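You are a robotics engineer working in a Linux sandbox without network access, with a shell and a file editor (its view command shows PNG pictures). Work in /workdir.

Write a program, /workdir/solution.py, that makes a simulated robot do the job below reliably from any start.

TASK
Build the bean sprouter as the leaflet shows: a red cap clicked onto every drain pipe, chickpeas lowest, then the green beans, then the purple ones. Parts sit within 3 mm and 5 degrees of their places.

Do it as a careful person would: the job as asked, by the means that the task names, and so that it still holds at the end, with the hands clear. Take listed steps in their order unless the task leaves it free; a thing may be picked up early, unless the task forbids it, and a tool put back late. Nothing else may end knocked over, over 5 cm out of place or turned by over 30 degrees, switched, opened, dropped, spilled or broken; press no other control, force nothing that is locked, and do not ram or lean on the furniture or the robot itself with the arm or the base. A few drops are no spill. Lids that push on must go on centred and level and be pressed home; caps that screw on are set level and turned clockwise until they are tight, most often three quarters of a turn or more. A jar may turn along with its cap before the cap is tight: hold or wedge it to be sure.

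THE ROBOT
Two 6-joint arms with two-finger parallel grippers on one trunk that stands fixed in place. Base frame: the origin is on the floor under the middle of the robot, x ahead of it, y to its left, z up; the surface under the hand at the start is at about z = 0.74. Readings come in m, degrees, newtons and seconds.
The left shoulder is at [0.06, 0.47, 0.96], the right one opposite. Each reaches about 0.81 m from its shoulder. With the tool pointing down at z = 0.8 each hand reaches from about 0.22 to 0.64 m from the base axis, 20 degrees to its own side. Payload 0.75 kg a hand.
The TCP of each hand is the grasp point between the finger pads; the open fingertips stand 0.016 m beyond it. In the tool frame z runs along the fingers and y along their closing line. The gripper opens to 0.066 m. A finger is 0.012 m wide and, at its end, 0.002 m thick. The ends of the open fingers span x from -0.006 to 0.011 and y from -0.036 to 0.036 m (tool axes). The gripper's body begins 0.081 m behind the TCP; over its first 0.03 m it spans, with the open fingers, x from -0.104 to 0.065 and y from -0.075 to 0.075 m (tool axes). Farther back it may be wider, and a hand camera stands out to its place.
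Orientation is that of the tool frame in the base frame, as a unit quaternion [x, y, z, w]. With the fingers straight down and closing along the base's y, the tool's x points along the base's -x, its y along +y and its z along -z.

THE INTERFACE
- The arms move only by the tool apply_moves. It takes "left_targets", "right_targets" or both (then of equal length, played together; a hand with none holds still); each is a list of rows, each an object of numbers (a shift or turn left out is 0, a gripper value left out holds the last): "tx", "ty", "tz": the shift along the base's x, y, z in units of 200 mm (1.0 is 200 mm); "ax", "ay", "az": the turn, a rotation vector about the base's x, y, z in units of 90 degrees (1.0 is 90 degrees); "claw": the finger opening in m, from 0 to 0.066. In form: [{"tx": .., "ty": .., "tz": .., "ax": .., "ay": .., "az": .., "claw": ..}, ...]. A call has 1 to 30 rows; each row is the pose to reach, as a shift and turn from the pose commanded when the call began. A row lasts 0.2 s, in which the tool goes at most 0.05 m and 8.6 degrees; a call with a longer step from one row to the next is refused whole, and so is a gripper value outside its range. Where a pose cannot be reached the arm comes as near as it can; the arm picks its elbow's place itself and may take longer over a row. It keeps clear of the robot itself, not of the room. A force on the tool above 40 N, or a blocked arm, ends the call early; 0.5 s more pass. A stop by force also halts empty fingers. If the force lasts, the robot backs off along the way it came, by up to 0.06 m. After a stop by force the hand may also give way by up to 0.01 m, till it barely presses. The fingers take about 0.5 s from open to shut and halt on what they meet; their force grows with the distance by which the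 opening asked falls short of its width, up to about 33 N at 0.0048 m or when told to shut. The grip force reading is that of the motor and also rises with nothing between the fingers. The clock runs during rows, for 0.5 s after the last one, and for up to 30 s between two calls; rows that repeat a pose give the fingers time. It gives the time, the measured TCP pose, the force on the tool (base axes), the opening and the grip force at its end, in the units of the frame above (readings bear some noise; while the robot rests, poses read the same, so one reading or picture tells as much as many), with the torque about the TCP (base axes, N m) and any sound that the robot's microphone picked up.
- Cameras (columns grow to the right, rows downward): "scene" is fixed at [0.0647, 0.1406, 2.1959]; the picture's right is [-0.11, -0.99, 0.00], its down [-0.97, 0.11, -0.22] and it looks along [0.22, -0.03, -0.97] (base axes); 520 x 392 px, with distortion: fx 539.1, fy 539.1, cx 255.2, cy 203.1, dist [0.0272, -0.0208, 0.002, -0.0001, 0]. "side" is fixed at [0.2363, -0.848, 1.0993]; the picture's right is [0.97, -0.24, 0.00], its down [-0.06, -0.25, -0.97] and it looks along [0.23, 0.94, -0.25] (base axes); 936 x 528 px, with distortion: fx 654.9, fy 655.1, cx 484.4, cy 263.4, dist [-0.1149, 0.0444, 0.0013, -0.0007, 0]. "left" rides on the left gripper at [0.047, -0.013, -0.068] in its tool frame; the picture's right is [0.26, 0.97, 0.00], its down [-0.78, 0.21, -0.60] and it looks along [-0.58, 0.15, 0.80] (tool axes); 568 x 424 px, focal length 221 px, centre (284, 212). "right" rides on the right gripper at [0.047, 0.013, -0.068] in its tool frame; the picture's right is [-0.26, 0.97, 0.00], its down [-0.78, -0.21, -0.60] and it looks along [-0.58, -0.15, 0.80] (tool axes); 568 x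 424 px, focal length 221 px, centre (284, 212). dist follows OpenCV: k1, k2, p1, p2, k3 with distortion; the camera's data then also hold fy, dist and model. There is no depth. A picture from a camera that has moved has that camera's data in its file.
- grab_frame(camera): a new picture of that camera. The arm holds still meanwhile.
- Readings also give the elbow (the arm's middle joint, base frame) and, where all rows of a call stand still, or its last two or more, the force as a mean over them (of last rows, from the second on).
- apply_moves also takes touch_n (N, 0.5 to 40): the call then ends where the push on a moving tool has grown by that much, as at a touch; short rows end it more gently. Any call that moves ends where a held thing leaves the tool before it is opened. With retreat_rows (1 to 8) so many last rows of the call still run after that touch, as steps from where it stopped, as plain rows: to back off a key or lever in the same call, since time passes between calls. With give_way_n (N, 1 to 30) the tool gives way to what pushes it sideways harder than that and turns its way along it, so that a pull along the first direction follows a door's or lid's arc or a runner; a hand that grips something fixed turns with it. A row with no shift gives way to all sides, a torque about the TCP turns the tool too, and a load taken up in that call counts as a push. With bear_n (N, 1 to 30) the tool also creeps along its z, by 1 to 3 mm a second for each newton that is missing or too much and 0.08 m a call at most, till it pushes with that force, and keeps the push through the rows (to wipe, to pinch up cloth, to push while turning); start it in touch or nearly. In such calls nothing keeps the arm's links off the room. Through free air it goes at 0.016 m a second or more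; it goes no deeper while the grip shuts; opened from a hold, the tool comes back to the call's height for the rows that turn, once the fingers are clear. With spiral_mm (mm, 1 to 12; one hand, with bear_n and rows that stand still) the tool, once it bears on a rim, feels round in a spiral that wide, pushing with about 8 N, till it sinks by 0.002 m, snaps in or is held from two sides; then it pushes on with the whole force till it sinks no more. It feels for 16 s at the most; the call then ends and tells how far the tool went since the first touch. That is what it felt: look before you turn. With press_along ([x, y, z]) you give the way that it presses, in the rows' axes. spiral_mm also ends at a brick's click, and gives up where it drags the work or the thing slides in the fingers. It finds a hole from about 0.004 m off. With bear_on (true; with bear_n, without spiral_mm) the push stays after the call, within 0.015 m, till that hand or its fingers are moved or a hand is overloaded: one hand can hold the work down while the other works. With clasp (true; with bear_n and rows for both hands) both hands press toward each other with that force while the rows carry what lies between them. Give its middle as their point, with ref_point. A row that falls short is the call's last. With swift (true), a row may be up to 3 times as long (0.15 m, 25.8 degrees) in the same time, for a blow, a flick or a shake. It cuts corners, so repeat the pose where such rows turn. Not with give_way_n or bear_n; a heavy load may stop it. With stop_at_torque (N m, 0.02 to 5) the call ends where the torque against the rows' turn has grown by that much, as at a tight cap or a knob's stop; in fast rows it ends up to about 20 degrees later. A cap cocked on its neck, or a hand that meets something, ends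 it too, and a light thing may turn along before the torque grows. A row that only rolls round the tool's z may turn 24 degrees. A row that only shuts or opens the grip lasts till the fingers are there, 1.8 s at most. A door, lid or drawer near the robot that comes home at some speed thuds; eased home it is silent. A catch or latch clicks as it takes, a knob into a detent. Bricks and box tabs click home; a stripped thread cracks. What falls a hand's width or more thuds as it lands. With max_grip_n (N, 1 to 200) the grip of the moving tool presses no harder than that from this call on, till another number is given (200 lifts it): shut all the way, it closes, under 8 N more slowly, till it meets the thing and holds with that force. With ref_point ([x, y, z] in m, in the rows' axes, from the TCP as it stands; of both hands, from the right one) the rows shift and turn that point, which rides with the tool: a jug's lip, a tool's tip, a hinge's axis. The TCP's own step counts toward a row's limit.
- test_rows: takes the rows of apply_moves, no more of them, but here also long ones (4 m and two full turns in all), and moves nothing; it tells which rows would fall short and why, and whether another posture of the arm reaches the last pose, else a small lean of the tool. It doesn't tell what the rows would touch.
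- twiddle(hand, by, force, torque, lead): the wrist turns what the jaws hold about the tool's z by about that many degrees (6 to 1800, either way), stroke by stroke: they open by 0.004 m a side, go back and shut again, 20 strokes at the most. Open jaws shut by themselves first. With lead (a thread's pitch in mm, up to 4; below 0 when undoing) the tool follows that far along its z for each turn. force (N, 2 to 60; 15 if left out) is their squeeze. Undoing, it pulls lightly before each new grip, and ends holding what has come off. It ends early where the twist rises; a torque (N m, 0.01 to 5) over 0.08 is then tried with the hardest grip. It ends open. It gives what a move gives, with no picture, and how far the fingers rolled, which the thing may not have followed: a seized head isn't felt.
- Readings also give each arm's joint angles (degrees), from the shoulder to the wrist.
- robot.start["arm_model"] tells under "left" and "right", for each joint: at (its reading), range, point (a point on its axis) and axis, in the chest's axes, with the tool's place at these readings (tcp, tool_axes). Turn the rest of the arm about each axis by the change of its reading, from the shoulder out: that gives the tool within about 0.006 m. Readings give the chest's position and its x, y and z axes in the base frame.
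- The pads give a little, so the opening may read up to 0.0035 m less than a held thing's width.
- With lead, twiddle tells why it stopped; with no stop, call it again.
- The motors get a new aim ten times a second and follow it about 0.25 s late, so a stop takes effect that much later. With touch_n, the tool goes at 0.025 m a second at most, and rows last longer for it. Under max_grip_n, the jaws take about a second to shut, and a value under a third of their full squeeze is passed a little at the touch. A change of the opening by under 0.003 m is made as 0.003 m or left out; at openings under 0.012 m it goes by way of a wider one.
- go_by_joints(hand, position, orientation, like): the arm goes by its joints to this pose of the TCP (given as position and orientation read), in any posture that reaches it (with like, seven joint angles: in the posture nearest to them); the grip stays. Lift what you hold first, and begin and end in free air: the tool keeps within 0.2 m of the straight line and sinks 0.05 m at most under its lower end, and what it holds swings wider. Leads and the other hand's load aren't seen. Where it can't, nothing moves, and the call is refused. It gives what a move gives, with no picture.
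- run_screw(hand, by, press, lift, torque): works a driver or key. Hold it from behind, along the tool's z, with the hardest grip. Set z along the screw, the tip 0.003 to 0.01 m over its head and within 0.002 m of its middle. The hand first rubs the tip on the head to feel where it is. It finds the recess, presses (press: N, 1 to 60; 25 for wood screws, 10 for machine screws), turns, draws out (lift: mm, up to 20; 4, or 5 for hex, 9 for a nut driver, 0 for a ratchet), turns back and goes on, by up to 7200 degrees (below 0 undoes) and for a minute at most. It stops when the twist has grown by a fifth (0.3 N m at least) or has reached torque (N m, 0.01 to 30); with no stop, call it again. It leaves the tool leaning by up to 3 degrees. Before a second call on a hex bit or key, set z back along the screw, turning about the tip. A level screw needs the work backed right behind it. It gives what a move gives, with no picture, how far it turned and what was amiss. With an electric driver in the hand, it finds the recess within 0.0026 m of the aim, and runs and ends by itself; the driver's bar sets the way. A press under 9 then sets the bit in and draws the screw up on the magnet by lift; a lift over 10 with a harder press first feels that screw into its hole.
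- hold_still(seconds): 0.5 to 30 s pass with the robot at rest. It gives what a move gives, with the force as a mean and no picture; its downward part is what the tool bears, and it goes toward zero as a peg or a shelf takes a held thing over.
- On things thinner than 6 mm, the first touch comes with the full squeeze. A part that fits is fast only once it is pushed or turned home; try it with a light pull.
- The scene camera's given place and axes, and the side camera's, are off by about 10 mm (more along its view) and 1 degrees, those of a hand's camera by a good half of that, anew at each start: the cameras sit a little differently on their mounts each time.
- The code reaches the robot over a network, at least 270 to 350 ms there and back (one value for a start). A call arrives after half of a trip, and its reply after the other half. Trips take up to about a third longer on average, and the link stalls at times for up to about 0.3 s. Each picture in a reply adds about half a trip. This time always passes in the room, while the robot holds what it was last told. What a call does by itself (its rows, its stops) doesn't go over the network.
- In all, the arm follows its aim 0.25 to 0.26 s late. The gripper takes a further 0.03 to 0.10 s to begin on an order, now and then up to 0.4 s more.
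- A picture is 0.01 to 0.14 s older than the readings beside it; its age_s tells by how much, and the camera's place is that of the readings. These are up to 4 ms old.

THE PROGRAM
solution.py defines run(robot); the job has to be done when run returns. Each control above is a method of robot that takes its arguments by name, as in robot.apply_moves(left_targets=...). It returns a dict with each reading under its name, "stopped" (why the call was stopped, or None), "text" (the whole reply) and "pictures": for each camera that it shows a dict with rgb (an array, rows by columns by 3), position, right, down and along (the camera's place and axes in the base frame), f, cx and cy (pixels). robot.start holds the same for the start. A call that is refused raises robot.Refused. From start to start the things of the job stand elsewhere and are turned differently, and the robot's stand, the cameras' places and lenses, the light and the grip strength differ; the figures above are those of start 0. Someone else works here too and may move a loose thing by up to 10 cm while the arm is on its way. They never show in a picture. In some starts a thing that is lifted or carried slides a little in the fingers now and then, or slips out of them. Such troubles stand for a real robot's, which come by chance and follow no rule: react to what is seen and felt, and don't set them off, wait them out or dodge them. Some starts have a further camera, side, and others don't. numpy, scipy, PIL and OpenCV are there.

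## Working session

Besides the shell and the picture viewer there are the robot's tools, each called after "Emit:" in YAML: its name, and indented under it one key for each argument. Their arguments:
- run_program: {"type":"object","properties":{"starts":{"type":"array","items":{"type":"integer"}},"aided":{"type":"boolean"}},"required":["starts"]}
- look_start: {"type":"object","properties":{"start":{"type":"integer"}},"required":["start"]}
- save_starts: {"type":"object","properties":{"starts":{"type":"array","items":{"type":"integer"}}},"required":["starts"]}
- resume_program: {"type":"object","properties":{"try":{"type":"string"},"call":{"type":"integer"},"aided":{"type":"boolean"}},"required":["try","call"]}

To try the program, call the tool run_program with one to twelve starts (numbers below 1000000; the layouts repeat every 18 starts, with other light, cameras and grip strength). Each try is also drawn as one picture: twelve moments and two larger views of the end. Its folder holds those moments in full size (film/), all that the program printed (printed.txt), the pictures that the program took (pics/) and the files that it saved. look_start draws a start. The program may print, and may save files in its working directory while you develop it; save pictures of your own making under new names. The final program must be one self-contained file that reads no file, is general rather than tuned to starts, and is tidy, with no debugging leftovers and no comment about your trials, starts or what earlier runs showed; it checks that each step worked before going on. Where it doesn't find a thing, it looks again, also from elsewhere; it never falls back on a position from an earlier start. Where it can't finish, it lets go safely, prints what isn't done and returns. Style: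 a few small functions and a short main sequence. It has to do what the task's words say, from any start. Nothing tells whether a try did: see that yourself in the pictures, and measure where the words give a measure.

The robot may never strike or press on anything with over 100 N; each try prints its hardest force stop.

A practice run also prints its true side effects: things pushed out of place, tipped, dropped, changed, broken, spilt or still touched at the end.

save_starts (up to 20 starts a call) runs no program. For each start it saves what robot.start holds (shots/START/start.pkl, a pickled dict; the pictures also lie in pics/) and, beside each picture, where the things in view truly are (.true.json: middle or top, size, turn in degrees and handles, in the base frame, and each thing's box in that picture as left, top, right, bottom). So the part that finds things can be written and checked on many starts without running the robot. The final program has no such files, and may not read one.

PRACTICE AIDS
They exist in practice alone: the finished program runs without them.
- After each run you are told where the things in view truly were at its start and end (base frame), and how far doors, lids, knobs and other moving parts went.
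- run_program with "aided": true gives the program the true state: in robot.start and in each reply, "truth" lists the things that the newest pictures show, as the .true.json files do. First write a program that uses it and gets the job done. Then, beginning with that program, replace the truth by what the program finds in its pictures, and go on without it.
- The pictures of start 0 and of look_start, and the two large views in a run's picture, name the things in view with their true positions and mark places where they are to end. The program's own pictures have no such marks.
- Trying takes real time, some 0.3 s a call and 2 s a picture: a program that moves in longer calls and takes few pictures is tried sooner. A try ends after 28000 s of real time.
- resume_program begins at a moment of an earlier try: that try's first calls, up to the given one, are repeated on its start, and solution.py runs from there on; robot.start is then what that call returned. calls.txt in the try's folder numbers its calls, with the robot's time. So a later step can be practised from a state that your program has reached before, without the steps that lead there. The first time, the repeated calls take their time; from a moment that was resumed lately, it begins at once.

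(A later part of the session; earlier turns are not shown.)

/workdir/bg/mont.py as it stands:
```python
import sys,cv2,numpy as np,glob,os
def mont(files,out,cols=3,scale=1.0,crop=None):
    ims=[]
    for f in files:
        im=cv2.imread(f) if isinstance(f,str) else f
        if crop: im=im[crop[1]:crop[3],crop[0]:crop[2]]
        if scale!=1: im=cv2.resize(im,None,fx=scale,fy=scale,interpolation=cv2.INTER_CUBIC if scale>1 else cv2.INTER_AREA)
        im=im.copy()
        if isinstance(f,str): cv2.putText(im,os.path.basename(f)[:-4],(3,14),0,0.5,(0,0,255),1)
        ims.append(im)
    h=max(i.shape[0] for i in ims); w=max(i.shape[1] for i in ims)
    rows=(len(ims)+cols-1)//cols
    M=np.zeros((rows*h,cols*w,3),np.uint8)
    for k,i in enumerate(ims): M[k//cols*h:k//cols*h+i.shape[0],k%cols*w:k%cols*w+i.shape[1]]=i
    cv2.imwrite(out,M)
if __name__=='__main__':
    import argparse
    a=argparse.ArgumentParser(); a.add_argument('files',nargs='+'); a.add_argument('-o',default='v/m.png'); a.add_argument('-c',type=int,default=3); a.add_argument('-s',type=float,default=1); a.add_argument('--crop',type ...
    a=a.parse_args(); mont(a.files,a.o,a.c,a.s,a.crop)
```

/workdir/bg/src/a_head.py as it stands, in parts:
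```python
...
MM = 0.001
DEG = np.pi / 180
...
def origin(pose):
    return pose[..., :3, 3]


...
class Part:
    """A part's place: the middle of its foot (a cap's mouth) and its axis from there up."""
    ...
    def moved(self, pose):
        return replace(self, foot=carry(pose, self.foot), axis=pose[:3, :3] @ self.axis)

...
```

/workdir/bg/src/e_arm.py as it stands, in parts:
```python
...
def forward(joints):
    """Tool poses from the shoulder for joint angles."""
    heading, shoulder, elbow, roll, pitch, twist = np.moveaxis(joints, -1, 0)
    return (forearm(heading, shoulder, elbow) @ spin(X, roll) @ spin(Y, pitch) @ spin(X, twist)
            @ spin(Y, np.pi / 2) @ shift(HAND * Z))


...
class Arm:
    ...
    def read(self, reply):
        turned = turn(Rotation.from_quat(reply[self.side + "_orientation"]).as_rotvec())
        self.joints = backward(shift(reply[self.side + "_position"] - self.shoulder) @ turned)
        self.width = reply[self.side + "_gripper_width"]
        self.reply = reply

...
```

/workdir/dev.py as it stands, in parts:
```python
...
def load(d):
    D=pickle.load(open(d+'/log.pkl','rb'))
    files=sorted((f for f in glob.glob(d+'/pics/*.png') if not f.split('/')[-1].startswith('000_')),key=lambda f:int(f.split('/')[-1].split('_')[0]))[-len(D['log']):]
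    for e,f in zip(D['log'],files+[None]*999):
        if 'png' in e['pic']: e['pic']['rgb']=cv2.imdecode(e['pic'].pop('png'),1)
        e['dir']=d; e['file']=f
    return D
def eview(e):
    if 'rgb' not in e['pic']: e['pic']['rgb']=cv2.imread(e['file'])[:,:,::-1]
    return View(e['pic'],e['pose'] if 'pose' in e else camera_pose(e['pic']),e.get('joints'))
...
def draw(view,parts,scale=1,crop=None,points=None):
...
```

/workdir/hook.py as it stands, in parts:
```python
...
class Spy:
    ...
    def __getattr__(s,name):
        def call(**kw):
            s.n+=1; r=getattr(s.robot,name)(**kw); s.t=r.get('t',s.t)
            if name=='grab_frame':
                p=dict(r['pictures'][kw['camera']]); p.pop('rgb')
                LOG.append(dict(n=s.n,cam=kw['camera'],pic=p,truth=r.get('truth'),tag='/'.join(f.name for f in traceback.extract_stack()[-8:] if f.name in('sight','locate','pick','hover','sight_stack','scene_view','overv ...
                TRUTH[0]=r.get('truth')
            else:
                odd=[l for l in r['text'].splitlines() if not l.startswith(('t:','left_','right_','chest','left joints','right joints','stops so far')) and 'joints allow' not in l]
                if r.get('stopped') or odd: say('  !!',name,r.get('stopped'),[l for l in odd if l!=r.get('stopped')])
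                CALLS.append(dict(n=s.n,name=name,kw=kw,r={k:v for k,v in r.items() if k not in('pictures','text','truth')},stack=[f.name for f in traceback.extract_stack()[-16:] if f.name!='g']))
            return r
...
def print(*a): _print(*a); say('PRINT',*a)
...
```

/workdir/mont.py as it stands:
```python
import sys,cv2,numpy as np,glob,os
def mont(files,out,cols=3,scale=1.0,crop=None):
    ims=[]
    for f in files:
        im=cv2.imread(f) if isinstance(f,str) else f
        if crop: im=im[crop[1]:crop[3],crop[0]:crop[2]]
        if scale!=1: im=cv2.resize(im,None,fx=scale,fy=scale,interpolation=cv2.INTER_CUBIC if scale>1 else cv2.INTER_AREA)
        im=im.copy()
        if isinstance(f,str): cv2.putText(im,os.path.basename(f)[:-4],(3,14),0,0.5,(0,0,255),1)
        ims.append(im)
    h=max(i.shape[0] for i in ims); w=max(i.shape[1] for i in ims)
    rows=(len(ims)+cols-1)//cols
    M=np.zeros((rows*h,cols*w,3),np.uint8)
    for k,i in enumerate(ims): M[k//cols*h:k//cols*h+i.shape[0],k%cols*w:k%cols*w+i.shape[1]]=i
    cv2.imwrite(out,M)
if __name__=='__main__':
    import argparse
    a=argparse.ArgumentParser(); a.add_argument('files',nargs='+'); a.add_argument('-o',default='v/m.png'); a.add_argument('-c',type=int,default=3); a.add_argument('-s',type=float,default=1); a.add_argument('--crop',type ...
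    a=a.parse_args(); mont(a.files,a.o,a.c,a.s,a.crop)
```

```bash
cd /workdir; cat v/all0.txt | cut -c1-150 | grep -v '^==' | sed 's/ bas:.*//' ; sed -n '/STEP tier/,$p' runs/015_start0/trace.txt | cut -c1-200 | head -120
```

```text
0 site [330.  45.] calls 356 time 859 cpu 25
1 site [325.  45.] calls 355 time 858 cpu 26
2 site [325.  30.] calls 357 time 867 cpu 30
3 site [370. 110.] calls 403 time 977 cpu 37
cap: no way to take the cap
cap: no way to take the cap
cap: no way to take the cap
FAILED the cap could not be put in
4 site [330.  45.] calls 360 time 874 cpu 34
cap: no way to take the cap
cap: the cap does not sit in its place
cap: no way to take the cap
FAILED the cap could not be put in
5 site [ 320. -125.] calls 587 time 1342 cpu 44
6 site [335. -15.] calls 360 time 872 cpu 23
7 site [320.  40.] calls 380 time 928 cpu 22
cap: no way to take the cap
cap: no way to take the cap
cap: no way to take the cap
FAILED the cap could not be put in
8 site [380.  45.] calls 336 time 824 cpu 24
9 site [315. -15.] calls 357 time 861 cpu 30
cap: the cap does not sit in its place
cap: the cap does not sit in its place
cap: the cap does not sit in its place
FAILED the cap could not be put in
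10 site [380. -65.] calls 1172 time 2644 cpu 87
cap: no way to take the cap
cap: no way to take the cap
cap: no way to take the cap
FAILED the cap could not be put in
11 site [330.  45.] calls 351 time 854 cpu 23
cap: no way to take the cap
cap: no way to take the cap
cap: no way to take the cap
FAILED the cap could not be put in
12 site [330. -15.] calls 342 time 826 cpu 27
13 site [330.  40.] calls 357 time 868 cpu 24
cap: no way to take the cap
cap: no way to take the cap
cap: no way to take the cap
FAILED the cap could not be put in
14 site [325. -15.] calls 352 time 864 cpu 27
15 site [325.  45.] calls 340 time 824 cpu 28
16 site [315.  50.] calls 372 time 897 cpu 36
17 site [325.  45.] calls 357 time 861 cpu 30
82|209 STEP tier
87|220   refit left True tier [552. 246. 775.] lean 0.4 q 0.62 err [ 8.6 -3.1  1.3] tilt 0 moved [-3.3  1.   1.3]  cpu 1.08
87|220   plan tier 0.06 left tilt 0
89|224   refit left True tier [552. 246. 776.] lean 0.5 q 0.72 err [ 9.1 -3.1  1.6] tilt 0 moved [ 0.6 -0.   0.2]  cpu 0.30
90|226    settle 0 [ 0.1 -0.  -0. ] [-0.1 -0.  -0.2]
91|229    settle 0 [0.4 0.1 1.4] [-0.1  0.  -0. ]
92|230    grip 0.00 1.40
94|233   held tier [556. 249. 830.] lean 0.4 q 0.61 err [ 9.6 -3.4  1.9] tilt 0 shift [ 5.5  0.  -0.1] [-0.1 -0.5  0. ] w 1.40
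96|237   held tier [347. -68. 870.] lean 0.2 q 0.62 err [ 9.5 -4.2 -2.3] tilt 1 shift [-0.  0.  0.] [-0.  0. -0.] w 1.40
96|237   stack base [339.  40. 762.] lean 0.0 q 0.00 err [ 8.7 -3.4  0.5] tilt 0 moved [-0.4  0.5  0. ]
99|242   held tier [340.  37. 826.] lean 0.4 q 0.61 err [ 9.3 -4.5 -1.2] tilt 0 shift [-0.  0.  0.] [-0.  0. -0.] w 1.40
100|244   hover tilt 0 TRUE rel [ 1.  -1.  65.5] tilt 0 est [ 1.6 -2.1 63.8]
103|249    settle 3 [ 0.2  0.6 -0.4] [ 0.1  0.1 -0. ]
105|253    grip 27.03 27.60
106|256   release (array([339.2,  39.9, 779.8]), array([ 0.5,  0.3, 39.8]), 'F', [-0.2, 1.2, 0.2])
108|258   refit left True tier [339.  40. 802.] lean 1.3 q 0.65 err [10.  -4.4  0.9] tilt 0 moved [ 0.2 -0.2  0.1] TRUE rel [-1.   1.  39.5] tilt 0 cpu 0.38
108|258 DONE tier real 437
108|258 STEP cap
113|269   refit left True cap [308. 258. 761.] lean 90.0 q 1.00 err [ 9.4 -4.3  0.1] tilt 90 moved [4.  8.9 9.1]  cpu 1.10
113|269   plan cap 0.10 None None
113|269   plan cap 0.23 left tilt 28
115|274   refit left True cap [309. 258. 761.] lean 90.0 q 1.00 err [ 9.6 -3.9  0.1] tilt 90 moved [0.1 0.5 0. ]  cpu 1.15
116|278    settle 0 [-1.   0.5  0.3] [-0.   0.3 -0.2]
117|280    settle 0 [ 0.4  0.7 -0.7] [-0.  -0.   0.2]
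118|282    grip 0.00 17.10
120|284   held cap [309. 258. 821.] lean 91.5 q 0.73 err [ 8.6 -4.1  0.3] tilt 90 shift [ 0.1 -0.1 -0. ] [-0.8  0.8  1.6] w 17.10
124|293   held cap [517. 495. 773.] lean 15.4 q 0.64 err [ 9.2 -1.7  2.9] tilt 15 shift [ 0.1 -0.1 -0.3] [ 0.3  0.4 -0.7] w 17.10
125|295   hover tilt 47 TRUE rel [179. 453. -21.] tilt 15 est [178.5 455.7 -18.1]
127|298    grip 30.10 30.10
128|301   release (array([514.3, 498.2, 745.7]), array([175.6, 458.7, -33.3]), 'F', [-4.5, -0.8, 4.1])
130|306   refit left True cap [513. 501. 752.] lean 0.0 q 0.70 err [ 9.5 -3.4  0.1] tilt 0 moved [-0.8  2.3 -5.7]  cpu 1.24
130|306   plan cap 0.04 left tilt 0
132|309   refit left True cap [513. 500. 752.] lean 0.0 q 0.74 err [ 8.8 -3.5  0.1] tilt 0 moved [-0.6 -0.1  0. ]  cpu 1.20
133|313    settle 0 [ 0.8  0.8 -0.8] [-0.2  0.  -0. ]
134|315    settle 0 [ 1.   0.5 -0. ] [-0.2 -0.1 -0.2]
135|317    grip 0.00 16.80
137|319   held cap [514. 502. 811.] lean 2.4 q 0.70 err [ 9.2 -3.9  1.9] tilt 0 shift [ 1.4  0.5 -1.8] [-2.1  1.   0. ] w 16.80
139|324   held cap [295. 134. 896.] lean 2.1 q 0.68 err [ 8.2 -4.8 -1.3] tilt 3 shift [ 0.2 -0.1 -0.6] [-2.2 -0.4  0.1] w 16.80
139|324   stack tier [339.  40. 801.] lean 0.0 q 0.00 err [10.1 -3.9  0. ] tilt 0 moved [0.4 0.5 0. ]
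142|329   held cap [338.  40. 824.] lean 0.6 q 0.65 err [ 9.  -4.4 -2.2] tilt 4 shift [-0.4  0.1  0.6] [ 0.4  0.6 -0. ] w 16.80
143|331   hover tilt 4 TRUE rel [ 0.  0. 35.] tilt 4 est [-1.  -0.5 32.8]
148|339    settle 5 [-0.3  0.2 -0.5] [ 0.   0.1 -0. ]
150|344    press 12 [-1.   0.2 -0.2] [0.2 0.2 0.2] False 16.80
151|346    press 18 [-1.3  0.2 -0.7] [0.  0.2 0.3] False 16.80
152|349    press 22 [-0.1 -1.3  1.4] [-0.1  0.1 -0.1] False 16.80
153|351    grip 30.13 29.70
154|354   release (array([338.9,  38.7, 784.4]), array([-0.1, -1.3,  5.4]), 'F', [-3.0, 3.1, -0.7])
156|356   refit left True cap [339.  39. 795.] lean 0.1 q 0.93 err [ 8.8 -3.2 -0.9] tilt 0 moved [-0.1  0.1 -1.3] TRUE rel [ 0. -1.  5.] tilt 0 cpu 1.45
161|366    settle 4 [ 0.  -0.1  1.1] [0.  0.1 0. ]
163|371   !! apply_moves None ['heard: snap']
163|371    press 25 [-0.9  1.4 -1.5] [0.2 0.3 0. ] True 0.00
164|373 DONE cap real 672
164|373 STEP chickpeas
170|387   refit right True chickpeas [ 566. -111.  764.] lean 0.6 q 0.88 err [ 8.9 -3.2 -1.9] tilt 0 moved [-1.6  1.4 -1.9]  cpu 0.82
170|387   plan chickpeas 0.07 right tilt 21
172|390   refit right True chickpeas [ 564. -112.  763.] lean 0.3 q 0.82 err [ 7.1 -4.2 -2.8] tilt 0 moved [-1.8 -1.1 -0.9]  cpu 0.21
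173|393    settle 0 [-0.5 -0.2  1. ] [0.2 0.  0. ]
175|397    settle 1 [ 0.4 -0.7  0.7] [-0.1  0.1 -0.1]
176|399    grip 0.00 28.70
178|401   held chickpeas [ 564. -112.  816.] lean 0.7 q 0.77 err [ 7.6 -3.5 -0.7] tilt 1 shift [ 2.3  0.9 -1.8] [-0.   0.1 -0. ] w 28.70
180|406   held chickpeas [188.  38. 935.] lean 0.4 q 0.82 err [ 9.2 -2.5 -0.9] tilt 0 shift [-0. -0. -0.] [-0.1  0.  -0. ] w 28.70
180|406   stack tier [337.  41. 801.] lean 0.0 q 0.00 err [ 7.4 -1.6  0. ] tilt 0 moved [-1.6  1.3  0. ]
183|411   held chickpeas [339.  42. 840.] lean 0.3 q 0.77 err [ 8.6 -4.6 -1.4] tilt 0 shift [ 0.  0. -0.] [ 0. -0.  0.] w 28.70
184|413   hover tilt 20 TRUE rel [ 0.  4. 48.] tilt 0 est [ 1.2  1.  46.6]
188|420    settle 4 [ 0.4 -0.1 -0.8] [-0.  -0.2 -0.3]
190|425    grip 44.04 43.70
191|427   release (array([337.6,  41.2, 791.2]), array([ 0.2, -0.1, 12.2]), 'F', [-0.9, -0.7, -0.3])
193|429   refit right True chickpeas [338.  43. 795.] lean 0.3 q 0.88 err [ 8.9 -3.5 -1.9] tilt 0 moved [  0.3   1.3 -10.1] TRUE rel [0. 1. 4.] tilt 0 cpu 0.27
193|429   plan chickpeas 0.13 left tilt 0
198|441   refit left True chickpeas [338.  41. 793.] lean 0.7 q 0.91 err [ 8.6 -4.9 -3.7] tilt 0 moved [-0.3 -1.6 -1.8] TRUE rel [0. 1. 4.] tilt 0 cpu 0.20
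199|444    settle 0 [-0.6  1.5 -3. ] [0.4 0.1 0. ]
201|448    settle 1 [-0.2  0.1  1.4] [-0.1 -0.  -0.2]
202|450    grip 0.00 26.90
204|452   held chickpeas [337.  41. 850.] lean 1.1 q 0.70 err [ 9.3 -5.2 -2.3] tilt 0 shift [ 0.1  0.5 -1.3] [ 0.5 -0.3 -0. ] w 26.90
206|456   held chickpeas [186.  96. 929.] lean 0.3 q 0.75 err [ 7.6 -6.4 -3.4] tilt 1 shift [0.  0.1 0.1] [-0.2  0.1 -0. ] w 26.90
206|456   stack tier [337.  43. 801.] lean 0.0 q 0.00 err [ 8.2 -2.8  0. ] tilt 0 moved [-0.2  1.9  0. ]
209|461   held chickpeas [337.  43. 835.] lean 0.1 q 0.74 err [ 9.4 -4.3 -2.8] tilt 1 shift [ 0.  -0.   0.1] [-0.1  0.  -0. ] w 26.90
210|463   hover tilt 0 TRUE rel [-1.  1. 45.] tilt 1 est [ 0.1 -0.5 42.2]
213|468    settle 3 [ 0.  -0.4 -1.1] [0.1 0.3 0.1]
215|473    grip 44.01 43.70
216|475   release (array([337.9,  41.6, 791.8]), array([ 0.6, -1.6, 12.8]), 'F', [0.6, -0.2, -0.5])
218|477   refit left True chickpeas [338.  41. 793.] lean 0.8 q 0.93 err [ 8.7 -4.6 -3.7] tilt 0 moved [ -0.   -0.4 -12.4] TRUE rel [0. 0. 4.] tilt 0 cpu 0.27
218|477   plan chickpeas 0.10 left tilt 1
220|480   refit left True chickpeas [338.  41. 793.] lean 0.9 q 0.92 err [ 9.  -4.8 -4. ] tilt 0 moved [ 0.3 -0.2 -0.3] TRUE rel [0. 0. 4.] tilt 0 cpu 0.21
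221|483    settle 0 [ 0.6 -0.7  0.7] [-0.1  0.   0.2]
222|485    settle 0 [0.2 0.4 1.3] [-0.1 -0.  -0.1]
223|487    grip 0.00 29.00
225|489   held chickpeas [338.  42. 849.] lean 1.2 q 0.73 err [ 9.7 -5.7 -2. ] tilt 1 shift [-0.   0.8 -1.6] [ 0.9 -0.3  0. ] w 29.00
227|492   held chickpeas [174.  19. 909.] lean 0.4 q 0.71 err [ 8.4 -5.3 -3.6] tilt 2 shift [-0.   0.   0.1] [-0.2  0.1 -0. ] w 29.00
227|492   stack tier [336.  43. 801.] lean 0.0 q 0.00 err [ 8.1 -2.5  0. ] tilt 0 moved [-1.1  0.3  0. ]
230|498   held chickpeas [335.  44. 838.] lean 0.1 q 0.77 err [ 9.3 -4.7 -2.4] tilt 1 shift [0.  0.  0.1] [-0.2  0.  -0. ] w 29.00
231|500   hover tilt 0 TRUE rel [-2.  3. 47.] tilt 1 est [-0.8  0.9 44.6]
236|508    settle 5 [ 0.8 -0.1 -0.6] [-0. -0. -0.]
238|513    grip 44.01 43.70
239|515   release (array([337.5,  42.6, 790.3]), array([ 1.4, -0.9, 11.3]), 'F', [0.1, 0.1, 0.5])
241|517   refit left True chickpeas [337.  43. 793.] lean 1.1 q 0.93 err [10.2 -3.9 -3.5] tilt 0 moved [ -0.1   0.4 -10.8] TRUE rel [-1.  1.  4.] tilt 0 cpu 0.26
241|517   plan chickpeas 0.10 left tilt 1
243|520   refit left True chickpeas [337.  43. 793.] lean 1.3 q 0.90 err [10.5 -3.8 -3.8] tilt 0 moved [ 0.4  0.2 -0.3] TRUE rel [-1.  1.  4.] tilt 0 cpu 0.20
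244|523    settle 0 [-0.5 -0.6  3.6] [-0.1 -0.   0.1]
245|526    settle 0 [-0.6  0.3  0.3] [-0.1  0.   0. ]
246|527    grip 0.00 28.70
248|530   held chickpeas [336.  44. 850.] lean 1.7 q 0.72 err [ 9.4 -3.7 -2.8] tilt 0 shift [-0.1  0.5 -1.5] [ 0.4 -0.4  0. ] w 28.70
250|533   held chickpeas [318. -37. 904.] lean 0.1 q 0.72 err [ 9.5 -4.3 -3.4] tilt 2 shift [-0.   0.   0.1] [-0.1 -0.  -0. ] w 28.70
250|533   stack tier [336.  43. 801.] lean 0.0 q 0.00 err [ 9.1 -3.6  0. ] tilt 0 moved [-0.1 -0.1  0. ]
253|538   held chickpeas [337.  42. 838.] lean 0.4 q 0.75 err [ 9.9 -3.8 -3. ] tilt 2 shift [-0.  0.  0.] [-0.1  0.  -0. ] w 28.70
254|540   hover tilt 0 TRUE rel [ 0. -1. 48.] tilt 2 est [ 0.9 -1.2 45. ]
259|548    settle 5 [-0.2  0.9 -0.3] [0.1 0.1 0. ]
261|553    grip 44.04 43.70
262|556   release (array([336.4,  42.7, 791.3]), array([ 0.3, -0.7, 12.3]), 'F', [1.2, -2.0, 0.0])
264|557   refit left True chickpeas [335.  43. 793.] lean 1.4 q 0.90 err [ 9.2 -3.1 -3.6] tilt 0 moved [ -0.9   0.3 -11.9] TRUE rel [-1. -1.  4.] tilt 0 cpu 0.26
264|557   plan chickpeas 0.12 left tilt 1
266|561   refit left True chickpeas [336.  44. 793.] lean 1.5 q 0.90 err [ 9.8 -2.4 -3.8] tilt 0 moved [ 0.6  0.8 -0.2] TRUE rel [-1. -1.  4.] tilt 0 cpu 0.20
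267|563    settle 0 [-0.8  0.5  1.2] [-0.1  0.1  0.2]
268|566    settle 0 [0.2 0.2 0.7] [-0.1 -0.2  0.2]
269|568    grip 0.00 26.90
271|570   held chickpeas [337.  42. 849.] lean 1.7 q 0.71 err [ 9.8 -3.3 -2.5] tilt 0 shift [-1.1 -0.2 -1.4] [ 0.1  0.  -0. ] w 26.90
273|574   held chickpeas [322.  31. 862.] lean 0.5 q 0.73 err [ 9.2 -3.6 -2.6] tilt 1 shift [0. 0. 0.] [-0. -0.  0.] w 26.90
273|574 PRINT chickpeas: the stack is not where it was
277|582   held chickpeas [536. 320. 790.] lean 0.4 q 0.79 err [ 9.  -1.6  0.8] tilt 1 shift [-0.  0.  0.] [-0. -0.  0.] w 26.90
278|584   hover tilt 0 TRUE rel [200. 275.  -4.] tilt 1 est [200.  277.   -3.2]
```

```bash
cd /workdir; cat > tr.sh <<'E'
#!/bin/bash
# tr.sh run_start from to
awk -F'|' -v a=${2:-0} -v b=${3:-99999} '$1+0>=a && $1+0<=b' runs/$1/trace.txt | grep -v -e ' sight ' -e 'adjust cpu' | sed -E 's/ cpu [0-9.]+//; s/ +/ /g; s/\[ /[/g; s/ \]/]/g; s/-0\. /0 /g; s/([0-9])\. /\1 /g; s/([0-9])\.\]/\1]/g; s/^([0-9]+)\|[0-9]+/\1/; s/array//g' | cut -c1-${4:-170}
E
chmod +x tr.sh; ./tr.sh 015_start8 83 260 | grep -v settle
```

```text
83 refit left True base [380 39 762] lean 1.3 q 0.69 err [1 -1.3 0.1] tilt 0 moved [0.1 -0.7 -1.6] 
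83 DONE base real 352
83 STEP tier
88 refit left True tier [610 235 775] lean 0.4 q 0.61 err [2.5 -3.4 1.1] tilt 0 moved [-0.6 -2.9 1.1] 
88 plan tier 0.06 left tilt 0
90 refit left True tier [610 235 775] lean 0.2 q 0.69 err [2.9 -3 1.2] tilt 0 moved [0.4 0.5 0.1] 
93 grip 0.00 2.40
95 held tier [609 238 824] lean 1.1 q 0.59 err [2.6 -3.1 1.1] tilt 1 shift [2.5 -0.4 0.6] [-0.1 0.1 0] w 2.40
97 held tier [343 75 852] lean 0.2 q 0.61 err [1.5 -1.2 -0.3] tilt 0 shift [0.1 -0.2 -0] [-0.2 0.2 0] w 2.40
97 stack base [380 39 762] lean 0.0 q 0.00 err [1.2 -1.2 0.5] tilt 0 moved [0.7 0.5 0]
100 held tier [381 40 826] lean 0.3 q 0.55 err [1.8 -1.3 -0.8] tilt 1 shift [0 0.2 0.3] [0.1 0 -0] w 2.40
101 hover tilt 0 TRUE rel [0 1 65.5] tilt 1 est [0.6 0.8 64.2]
105 grip 27.02 27.40
106 release (([381.1, 38.8, 779.7]), ([0.9, 0 , 39.7]), 'F', [-2.1, 1.6, -2.1])
108 refit left True tier [379 38 801] lean 0.9 q 0.65 err [0.5 -2.1 0.5] tilt 0 moved [-1.6 -0.6 -0.3] TRUE rel [0 0 39.5] tilt 0
108 DONE tier real 443
108 STEP cap
113 refit left True cap [365 229 764] lean 0.1 q 0.66 err [3.2 -1 -0] tilt 0 moved [-0.6 -3.5 -0] 
113 plan cap 0.08 left tilt 0
115 refit left True cap [365 229 764] lean 0.0 q 0.76 err [2.5 -1.1 0] tilt 0 moved [-0.7 -0.1 0.1] 
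118 grip 0.00 16.60
120 held cap [366 230 823] lean 1.4 q 0.62 err [1.7 -1.4 0.7] tilt 0 shift [-0.3 0 -0.6] [-0.5 1.6 0] w 16.60
122 held cap [393 105 972] lean 1.5 q 0.60 err [1 -2.2 -1] tilt 2 shift [0 0 1.7] [1.3 -0.6 -0] w 16.60
122 stack tier [381 38 801] lean 0.0 q 0.00 err [2 -2 0] tilt 0 moved [0.8 -0.8 0]
125 held cap [381 38 825] lean 1.9 q 0.67 err [1.5 -1.2 -2] tilt 1 shift [-0.4 0.1 0.3] [-1.9 0.2 0] w 16.60
126 hover tilt 2 TRUE rel [1 -1 36] tilt 1 est [0.5 -0.2 34]
133 press 12 [3 -2.5 10.6] [-1 -0.7 0.2] False 16.60
134 press 18 [3.3 -2.9 10.2] [-1.2 -0.9 0.3] False 16.60
135 press 22 [2.8 -0.3 1.6] [-0.5 -0.4 0.3] False 16.80
136 grip 30.14 29.80
137 release (([384 , 37.5, 784.6]), ([3 , -0.5, 5.6]), 'F', [-0.7, 2.5, -1.6])
139 refit left True cap [383 38 792] lean 89.9 q 0.64 err [1.5 -1.3 -9.9] tilt 27 moved [10.4 -4.7 7.5] TRUE rel [5 -2 11] tilt 27
139 plan cap 0.09 None None
139 plan cap 0.20 None None
139 plan cap 0.16 left tilt 0
141 refit left True cap [381 36 792] lean 90.0 q 0.61 err [-1.3 -3.5 -9.9] tilt 27 moved [-7.5 -7.5 -0] TRUE rel [5 -2 11] tilt 27
141 PRINT cap: the cap has moved
142 grip 66.00 65.80
148 refit right True cap [339 -277 761] lean 89.9 q 0.97 err [-2.7 -0.1 0.4] tilt 90 moved [6.9 -4.7 9.3] 
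148 plan cap 0.11 None None
148 plan cap 0.31 right tilt 28
150 refit right True cap [339 -278 761] lean 90.0 q 0.97 err [-3 -0.8 0] tilt 90 moved [-0.3 -0.7 -0.3] 
153 grip 0.00 17.00
155 held cap [340 -276 821] lean 89.9 q 0.70 err [-3.1 0.2 -0.2] tilt 90 shift [0.3 -0.9 -0.2] [0 -0.4 0] w 17.00
159 held cap [391 -362 774] lean 5.7 q 0.56 err [-3.3 -1.6 2.4] tilt 8 shift [0.2 0.5 -1.4] [1.1 0.4 -2] w 17.00
160 hover tilt 52 TRUE rel [17 -401 -19] tilt 8 est [9.8 -399.6 -16.6]
162 grip 30.01 30.00
163 release (([391.5, -362.2, 743.9]), ([10.6, -400.2, -35.1]), 'F', [-0.8, -0.3, 3.9])
165 refit right True cap [392 -363 752] lean 0.2 q 0.68 err [-4.1 -1 -0.1] tilt 0 moved [0.3 -0.8 -4] 
165 plan cap 0.05 right tilt 10
167 refit right True cap [385 -355 749] lean 90.0 q 0.51 err [-11 7.3 -2.9] tilt 0 moved [-14.5 17.5 9.2] 
167 PRINT cap: the cap has moved
168 grip 66.00 66.00
174 refit right True cap [393 -363 752] lean 0.1 q 0.70 err [-3.1 -1 -0] tilt 0 moved [1.2 1 -0] 
174 plan cap 0.05 right tilt 10
176 refit right True cap [393 -363 752] lean 0.2 q 0.68 err [-2.9 -1 -0] tilt 0 moved [0.2 -0.1 -0] 
179 grip 0.00 16.80
181 held cap [395 -363 812] lean 1.3 q 0.68 err [-2.2 -1.3 -0.4] tilt 0 shift [-0.7 -0.5 0.3] [-1.1 -1.2 -0.2] w 16.80
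184 held cap [389 -53 901] lean 2.0 q 0.67 err [-1.9 -1.6 -2.4] tilt 1 shift [-0.3 -0.3 0.4] [-2.3 0.1 -0.3] w 16.80
184 stack tier [379 38 801] lean 0.0 q 0.00 err [2.4 -3 0] tilt 0 moved [-1.6 0 0]
187 held cap [381 39 824] lean 3.6 q 0.50 err [0 -2.2 -2.1] tilt 3 shift [0.7 0.3 -0.4] [-3.3 -1.4 -0.2] w 16.80
188 hover tilt 4 TRUE rel [4 0 35] tilt 3 est [1.6 0.8 32.9]
195 press 12 [5 -0.2 5.9] [0.5 -0.4 -0.6] False 15.80
196 !! apply_moves stopped in row 6 (right hand): the force on the tool passed its limit at 42 N (the readings are from after the stop); the commanded pose is now the mea
196 press 18 [5 0.1 6] [0.9 -0.7 -0.6] False 15.80
197 press 22 [0.9 1 5.2] [0.1 0.1 -0.2] False 15.80
198 grip 30.27 30.70
199 release (([380.3, 39.1, 788.2]), ([0.8, 1.1, 9.2]), 'F', [1.0, -2.7, 7.4])
201 refit right True cap [391 47 792] lean 89.9 q 0.96 err [0.3 -1.3 0] tilt 89 moved [-0.5 4.3 3.8] TRUE rel [15 7 1] tilt 89
201 plan cap 0.07 None None
201 plan cap 0.11 None None
201 plan cap 0.11 left tilt 10
205 refit left True cap [392 47 792] lean 90.0 q 0.96 err [0.8 -0.9 -0.1] tilt 89 moved [0.5 0.2 -0.1] TRUE rel [15 7 1] tilt 89
208 grip 0.00 16.80
210 held cap [391 50 845] lean 84.9 q 0.50 err [1.5 -1.4 -0.1] tilt 89 shift [1.2 -0.8 0.6] [0.7 -0.7 -5.4] w 16.80
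213 held cap [327 486 771] lean 90.5 q 0.73 err [4.9 -0.4 3.2] tilt 94 shift [0 0.1 -0.1] [-0.1 -1 0.3] w 16.80
214 hover tilt 5 TRUE rel [-54 445 -23] tilt 94 est [-52.5 447.6 -19.8]
216 grip 30.20 30.70
217 release (([329.3, 474.3, 751.8]), ([-50.1, 436.3, -27.2]), 'F', [-2.6, -0.3, 8.8])
219 refit left True cap [327 483 749] lean 89.9 q 0.99 err [5.3 -0.8 0.1] tilt 89 moved [0.9 -2.8 -2.7] 
219 plan cap 0.03 None None
219 plan cap 0.15 left tilt 28
222 refit left True cap [326 483 749] lean 90.0 q 0.96 err [4.4 -0.6 0.2] tilt 89 moved [-0.7 0.3 0.1] 
226 grip 0.00 16.80
228 held cap [327 484 811] lean 87.8 q 0.74 err [5.2 -1.3 2.4] tilt 89 shift [0.6 -0.4 -1.7] [1 -0.1 -1.8] w 16.80
232 held cap [369 188 785] lean 9.3 q 0.54 err [1.8 -0.6 0.2] tilt 9 shift [0 -0.2 -0.1] [-0.6 -0.3 1] w 16.80
233 hover tilt 53 TRUE rel [-9 148 -6] tilt 9 est [-10.7 150.4 -5.8]
235 grip 30.04 29.80
236 release (([367.5, 191.3, 753.1]), ([-11.9, 153.3, -25.9]), 'F', [-0.2, 1.1, 1.0])
238 refit left True cap [367 191 764] lean 0.1 q 0.67 err [1.9 -0.4 -0.1] tilt 0 moved [-0.6 -0.7 -1.2] 
238 plan cap 0.07 left tilt 0
240 refit left True cap [367 190 764] lean 0.1 q 0.62 err [2.4 -0.6 -0.1] tilt 0 moved [0.5 -0.2 -0] 
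243 grip 0.00 17.00
245 held cap [367 190 822] lean 1.0 q 0.68 err [1.9 -1.6 -0.3] tilt 0 shift [0.1 0.3 0.3] [-1 0.8 0] w 17.00
247 held cap [340 93 972] lean 2.0 q 0.73 err [1.4 -1.5 -2.1] tilt 1 shift [-0.4 0.2 0.5] [-1.7 0.8 0.1] w 17.00
247 stack tier [378 40 801] lean 0.0 q 0.00 err [1.8 -1.4 0] tilt 0 moved [-1.6 1.6 0]
250 held cap [377 40 824] lean 0.4 q 0.75 err [1.4 -1.1 -2.8] tilt 3 shift [0 0 0.4] [0.2 -0.2 -0] w 17.00
251 hover tilt 3 TRUE rel [0 0 36] tilt 3 est [-0.3 0.3 33.2]
253 press 12 [5.3 0 7.5] [-0.6 -0.8 -0] False 16.80
254 press 18 [4.4 2.6 -1.9] [0.3 -0.3 0.3] False 16.10
255 press 22 [2.1 2.7 -2.4] [0.5 -0.2 0.3] False 16.10
256 grip 30.16 30.00
257 release (([379.9, 42.5, 780.7]), ([2.2, 2.9, 1.7]), 'F', [-0.2, 1.4, -1.3])
259 refit left True cap [386 36 792] lean 90.0 q 0.80 err [1.4 -0.9 -0.2] tilt 90 moved [-5.5 -6.5 11.1] TRUE rel [17 -6 1] tilt 90
259 plan cap 0.09 None None
259 plan cap 0.16 None None
259 plan cap 0.16 left tilt 10
```

```bash
cd /workdir; export OMP_NUM_THREADS=1 OPENBLAS_NUM_THREADS=1; cat > t13.py <<'E'
exec(open('dev.py').read())
for d in sys.argv[1:]:
    D=load('runs/'+d); C={c['n']:c for c in D['calls']}
    for m in D['moves']:
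        st=C[m['n']]['stack']
        if 'mount' in st and m['held']=='cap' and 'sight_stack' not in st and 'travel' not in st:
            a,g,q=forward(m['q0']),forward(m['path'][-1]),forward(m['q'])
            print(d[-3:],m['n'],m['side'][0],st[st.index('mount')+1][:6],'move',(origin(g)-origin(a))/MM,'miss',(origin(q)-origin(g))/MM,'dq',((m['path'][-1]-m['q0'])/DEG).round(1),'qmiss',np.array2string((m['q']-m['path'][-1])/DEG,precision=2),'F',m['force'])
E
python3 t13.py 015_start0 015_start8 | sed -E 's/ +/ /g; s/\[ /[/g; s/ \]/]/g' | head -64
```

```text
rt0 141 l hover move [0.5 1.2 -29.3] miss [-0.7 -0.2 -0.6] dq [0.3 2.1 2.2 -0.4 -4.5 0.6] qmiss [-0.15 -0.02 0.15 0.2 -0.17 -0.41] F [-0.1, -2.4, -0.1]
rt0 143 l hover move [0.6 0.5 -10.7] miss [1.4 1.2 1.8] dq [0. 0.6 1.2 0.1 -2.4 0.3] qmiss [0.25 -0.08 -0.24 -0.14 0.54 0.54] F [-1.6, 3.1, -1.0]
rt0 144 l settle move [-1.4 -1.2 -1.8] miss [1.3 1.5 -1.6] dq [-0.3 0.1 0.2 0.1 -0.5 -0.5] qmiss [0.23 0.09 0.18 -0.05 -0.19 0.01] F [2.6, -2.4, 0.3]
rt0 145 l settle move [-1.3 -1.5 1.6] miss [-0.2 2. -2.8] dq [-0.2 -0.1 -0.2 0.1 0.2 -0.] qmiss [0.05 0.09 0.43 0.15 -0.27 -0.27] F [-0.5, 0.0, -1.5]
rt0 146 l settle move [0.2 -2. 2.8] miss [-0.3 0.3 -1.5] dq [-0. -0.1 -0.4 -0.2 0.3 0.3] qmiss [0.02 0.03 0.25 -0.09 -0.33 0.18] F [1.6, -1.4, -1.3]
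rt0 147 l settle move [0.3 -0.3 1.5] miss [-0. 0.5 -1.1] dq [-0. -0. -0.3 0.1 0.3 -0.2] qmiss [0. 0.04 0.15 0.07 -0.16 -0.39] F [0.6, -1.7, -2.0]
rt0 148 l settle move [0. -0.5 1.1] miss [-0.3 0.2 -0.5] dq [-0. -0. -0.2 -0.1 0.2 0.4] qmiss [-0. 0.03 0.06 -0.05 -0.01 0.03] F [-0.4, -0.5, -0.1]
rt0 149 l slide move [-0. -0.2 -17.5] miss [-0.5 -0.1 2.5] dq [0. 1.7 0.6 -0. -2.4 0.2] qmiss [-0.08 -0.39 0.21 0.09 -0.01 -0.27] F [-0.6, 1.2, -0.9]
rt8 124 l hover move [1.6 -0.6 -26.1] miss [0.1 -0.1 0.4] dq [0. 1.9 1.6 0.2 -3.7 -0.1] qmiss [-0.05 -0. -0.07 0.15 0.05 -0.05] F [-2.6, 2.6, 0.1]
rt8 126 l hover move [-0.9 0.3 -12.1] miss [-0.2 0.6 -3.5] dq [-0.4 -0.6 3.6 1. -4.6 -0.8] qmiss [-0.06 0.55 -0.33 0.22 0.29 -0.28] F [0.4, -0.5, -0.7]
rt8 127 l settle move [0.2 -0.6 3.5] miss [-0.9 0.6 -4.] dq [0.1 -0.6 0.3 -0.2 -0.3 0.3] qmiss [-0. 0.5 -0.15 -0.1 0.16 0.34] F [1.9, -2.9, -0.3]
rt8 128 l settle move [0.9 -0.6 4.] miss [0.1 0.9 -3.7] dq [0. -0.5 0.2 0.1 -0.2 -0.3] qmiss [0.02 0.49 -0.18 0.14 0.11 -0.07] F [1.9, -2.6, -1.9]
rt8 129 l settle move [-0.1 -0.9 3.7] miss [0. 0.5 -1.8] dq [-0. -0.5 0.2 -0.1 -0.1 0.1] qmiss [0.05 0.27 -0.16 -0.05 0.16 0.02] F [3.8, -5.1, -1.4]
rt8 130 l settle move [-0. -0.5 1.8] miss [0. 0.6 1.4] dq [-0. -0.3 0.2 0. -0.2 -0.] qmiss [0.01 -0.39 0.44 0.09 -0.28 -0.07] F [-1.2, 2.2, -1.2]
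rt8 131 l settle move [-0. -0.6 -1.4] miss [1. -0. 3.1] dq [-0. 0.4 -0.4 -0.1 0.3 0.1] qmiss [0.02 -0.22 -0.21 0.17 0.28 -0.05] F [-0.6, 2.1, -1.4]
rt8 132 l slide move [-1.1 0. -21.1] miss [2.6 -2.6 11.] dq [-0. 1.7 1. -0.1 -2.6 -0.] qmiss [0.02 -1. -0.34 0.12 0.22 -0.09] F [-1.6, 2.1, 1.9]
rt8 186 r hover move [2.3 1.7 -30.5] miss [0.9 0.8 -1.6] dq [-0.1 2.7 0.6 0. -2.9 -0.2] qmiss [-0.05 0.47 -0.62 0.05 0.13 -0.22] F [1.4, 2.3, 1.4]
rt8 188 r hover move [-0.6 -1. -11.5] miss [3. 2.9 10.5] dq [-0.9 3.2 -4.2 2.9 3.3 -1.2] qmiss [-0.04 -0.31 -1.33 -0.18 0.59 0.06] F [-3.9, -8.3, 4.5]
rt8 189 r settle move [-3. -2.9 -10.5] miss [3.7 2.8 10.2] dq [0. 0.3 1.3 0.2 -0.6 -0.1] qmiss [-0.14 -0.3 -1.3 -0.07 0.46 -0.27] F [0.3, -1.8, 8.7]
rt8 190 r settle move [-3.7 -2.8 -10.2] miss [3.9 1.1 9.5] dq [0.1 0.3 1.3 0.1 -0.5 0.3] qmiss [-0.19 -0.61 -0.56 -0.23 0.18 -0.28] F [-2.3, -5.1, 9.1]
rt8 191 r settle move [-3.9 -1.1 -9.5] miss [5.2 0.6 8.8] dq [0.2 0.6 0.6 0.2 -0.2 0.3] qmiss [-0.31 -0.69 -0.25 -0.25 -0.2 0.08] F [6.5, 5.3, 16.0]
rt8 192 r settle move [-5.2 -0.6 -8.8] miss [5.1 -1.2 8.] dq [0.3 0.7 0.2 0.2 0.2 -0.1] qmiss [-0.39 -0.85 0.2 -0.25 -0.16 0.01] F [4.6, 0.1, 17.9]
rt8 193 r settle move [-5.1 1.2 -8.] miss [6.7 -1.8 7.2] dq [0.4 0.9 -0.2 0.2 0.2 -0.] qmiss [-0.56 -0.68 0.02 -0.24 -0.16 -0.05] F [7.4, 1.3, 18.5]
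rt8 194 r slide move [-6.8 1.9 -25.2] miss [5.5 -1. 5.9] dq [0.6 1.8 1.3 0.2 -2.2 0.] qmiss [-0.4 -0.69 0.28 -0.28 -0.41 0.14] F [5.7, 1.0, 20.0]
rt8 249 l hover move [-0.6 -0.6 -26.9] miss [-0.3 0.2 -0.3] dq [-0. 1.7 2.1 -0.1 -4. -0.2] qmiss [-0.01 0.11 -0.14 -0.03 0.24 -0.09] F [-0.5, 2.2, 0.6]
rt8 251 l hover move [0.3 -0.2 -11.3] miss [-0.6 -0.4 -0.3] dq [0.1 0.7 0.8 -0.2 -1.9 0.2] qmiss [-0.09 -0.2 0.45 0.07 -0.53 0.04] F [0.2, 1.1, -0.5]
rt8 252 l slide move [0.5 0.3 -17.6] miss [3.4 -2.8 12.2] dq [0.1 1.7 0.3 -0. -1.8 -0.2] qmiss [-0.01 -0.92 -0.73 0.36 0.6 0.07] F [-2.3, 4.5, 5.6]
rt8 304 l hover move [-0.5 -1. -29.] miss [-0.8 0.7 -1.2] dq [-0.1 1.9 2.3 -0. -4.4 -0.1] qmiss [0.02 -0.02 0.28 -0.12 -0.11 -0.3] F [-0.8, 1.5, -0.1]
rt8 306 l hover move [0.9 -0.5 -10.6] miss [-0.8 -0.6 -2.3] dq [0.3 1. 0.2 -0.7 -1.3 0.9] qmiss [-0.1 0.23 0.05 -0.02 -0.25 -0.28] F [1.8, -0.7, 0.2]
rt8 307 l settle move [0.8 0.6 2.3] miss [-0.7 -0.4 -1.3] dq [0.1 -0.2 -0.1 0. 0.2 0.3] qmiss [-0.12 0.28 -0.24 0.08 0.21 -0.43] F [0.3, -0.7, -0.7]
rt8 308 l settle move [0.7 0.4 1.3] miss [0. -0. -1.7] dq [0.1 -0.3 0.2 -0.1 -0.2 0.4] qmiss [-0.02 0.24 -0.09 0.05 -0.04 0.37] F [1.2, -1.7, -0.9]
rt8 309 l settle move [-0. 0. 1.7] miss [-0.2 0.2 -1.5] dq [0. -0.2 0.1 -0.1 0. -0.4] qmiss [-0.02 0.17 0. 0.04 -0.05 -0.08] F [0.1, 0.2, -0.7]
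rt8 310 l settle move [0.2 -0.2 1.5] miss [-0.2 0.7 -0.9] dq [0. -0.2 -0. -0. 0. 0.1] qmiss [0.03 0.15 -0.08 -0.02 0.21 -0.] F [2.2, -3.4, -1.2]
rt8 311 l settle move [0.2 -0.7 0.9] miss [-0.4 0.2 -0.6] dq [-0. -0.1 0.1 0. -0.2 0.] qmiss [0.02 0.03 0.07 -0.13 -0.03 -0.1] F [1.6, -3.2, -0.3]
rt8 312 l slide move [0.3 -0.2 -17.3] miss [0.9 -1. 7.6] dq [-0. 1.5 0.7 0.1 -2.3 0.] qmiss [0.07 -0.79 -0.07 -0.16 0.32 0.05] F [-0.8, 1.3, 0.8]
rt8 373 l hover move [0.7 0.8 -27.7] miss [-1.1 0.5 0.] dq [0.1 1.8 2.2 0.1 -4. 0.2] qmiss [-0.02 -0.1 0.19 -0.11 0.08 0.26] F [-1.3, 1.2, -0.4]
rt8 375 l hover move [1.3 -1.8 -11.1] miss [-1.2 -1.9 5.4] dq [-1.7 3.9 -4.7 4.5 4.1 -3.2] qmiss [-0.2 -0.69 0.19 -0.06 -0.06 -0.41] F [0.0, 0.8, 4.0]
rt8 376 l settle move [1.2 1.9 -5.4] miss [-0.9 -1.9 5.6] dq [0.2 0.7 -0.2 0.1 0.1 0.4] qmiss [-0.14 -0.69 0.14 -0.15 -0.04 0.24] F [-0.9, 1.9, 3.4]
rt8 377 l settle move [0.9 1.9 -5.6] miss [-0.1 -2.1 5.4] dq [0.1 0.7 -0.1 0.1 0. -0.2] qmiss [-0.11 -0.63 0.06 -0.05 -0.14 0.08] F [-5.0, 5.0, 5.3]
rt8 378 l settle move [0.1 2.1 -5.4] miss [0.4 -2.6 5.2] dq [0.1 0.6 -0.1 0. 0.1 -0.1] qmiss [-0.07 -0.25 -0.62 -0.15 0.39 0.2] F [-3.8, 4.0, 6.5]
rt8 379 l settle move [-0.4 2.6 -5.2] miss [1.1 -2.6 4.3] dq [0.1 0.2 0.6 0.1 -0.4 -0.2] qmiss [-0.04 -0.18 -0.57 -0.05 0.16 -0.08] F [1.2, -2.8, 15.9]
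rt8 380 l settle move [-1.1 2.6 -4.3] miss [1.2 -2.6 4.2] dq [0. 0.2 0.6 0. -0.2 0.1] qmiss [0.01 -0.26 -0.42 -0.15 -0.04 0.24] F [-2.6, 0.8, 15.6]
rt8 381 l slide move [-1.2 2.5 -22.2] miss [2. -2.4 12.5] dq [-0. 1.7 1.2 0.2 -2.2 -0.5] qmiss [0.03 -1.27 -0.16 0.01 0.26 -0.15] F [-4.2, 3.4, 23.4]
rt8 453 r hover move [2.4 2.1 -25.] miss [-0.9 1.3 -2.9] dq [-0.1 1.9 1.2 0.1 -3.3 -0.1] qmiss [0.11 0.46 -0.35 0.07 -0.05 -0.] F [-2.9, -3.9, -0.9]
```

```bash
cd /workdir; export OMP_NUM_THREADS=1 OPENBLAS_NUM_THREADS=1; cat > pv.py <<'E'
"""pv.py run n1 n2 ... : montage of logged pictures with fits"""
exec(open('dev.py').read())
ims=[]; D=None; sc=float(sys.argv[1]); cols=int(sys.argv[2])
for a in sys.argv[3:]:
    if '_' in a: D=load('runs/'+a); E={e['n']:e for e in D['log']}; continue
    e=E[int(a)]; v=eview(e); parts=[Part(**e['fit'])] if e.get('fit') else []
    if e.get('held'): parts.append(Part(**e['held']).moved(e['tool']))
    im=draw(v,parts if '-' not in a else []); cv2.putText(im,a+' '+e['tag'],(5,15),0,.5,(0,255,255),1); ims.append(cv2.resize(im,(568,424)))
mont(ims,'v/m.png',cols,sc)
E
python3 pv.py 1 3 015_start8 122 125 139 187 250 167
```

```text
(no output)
```

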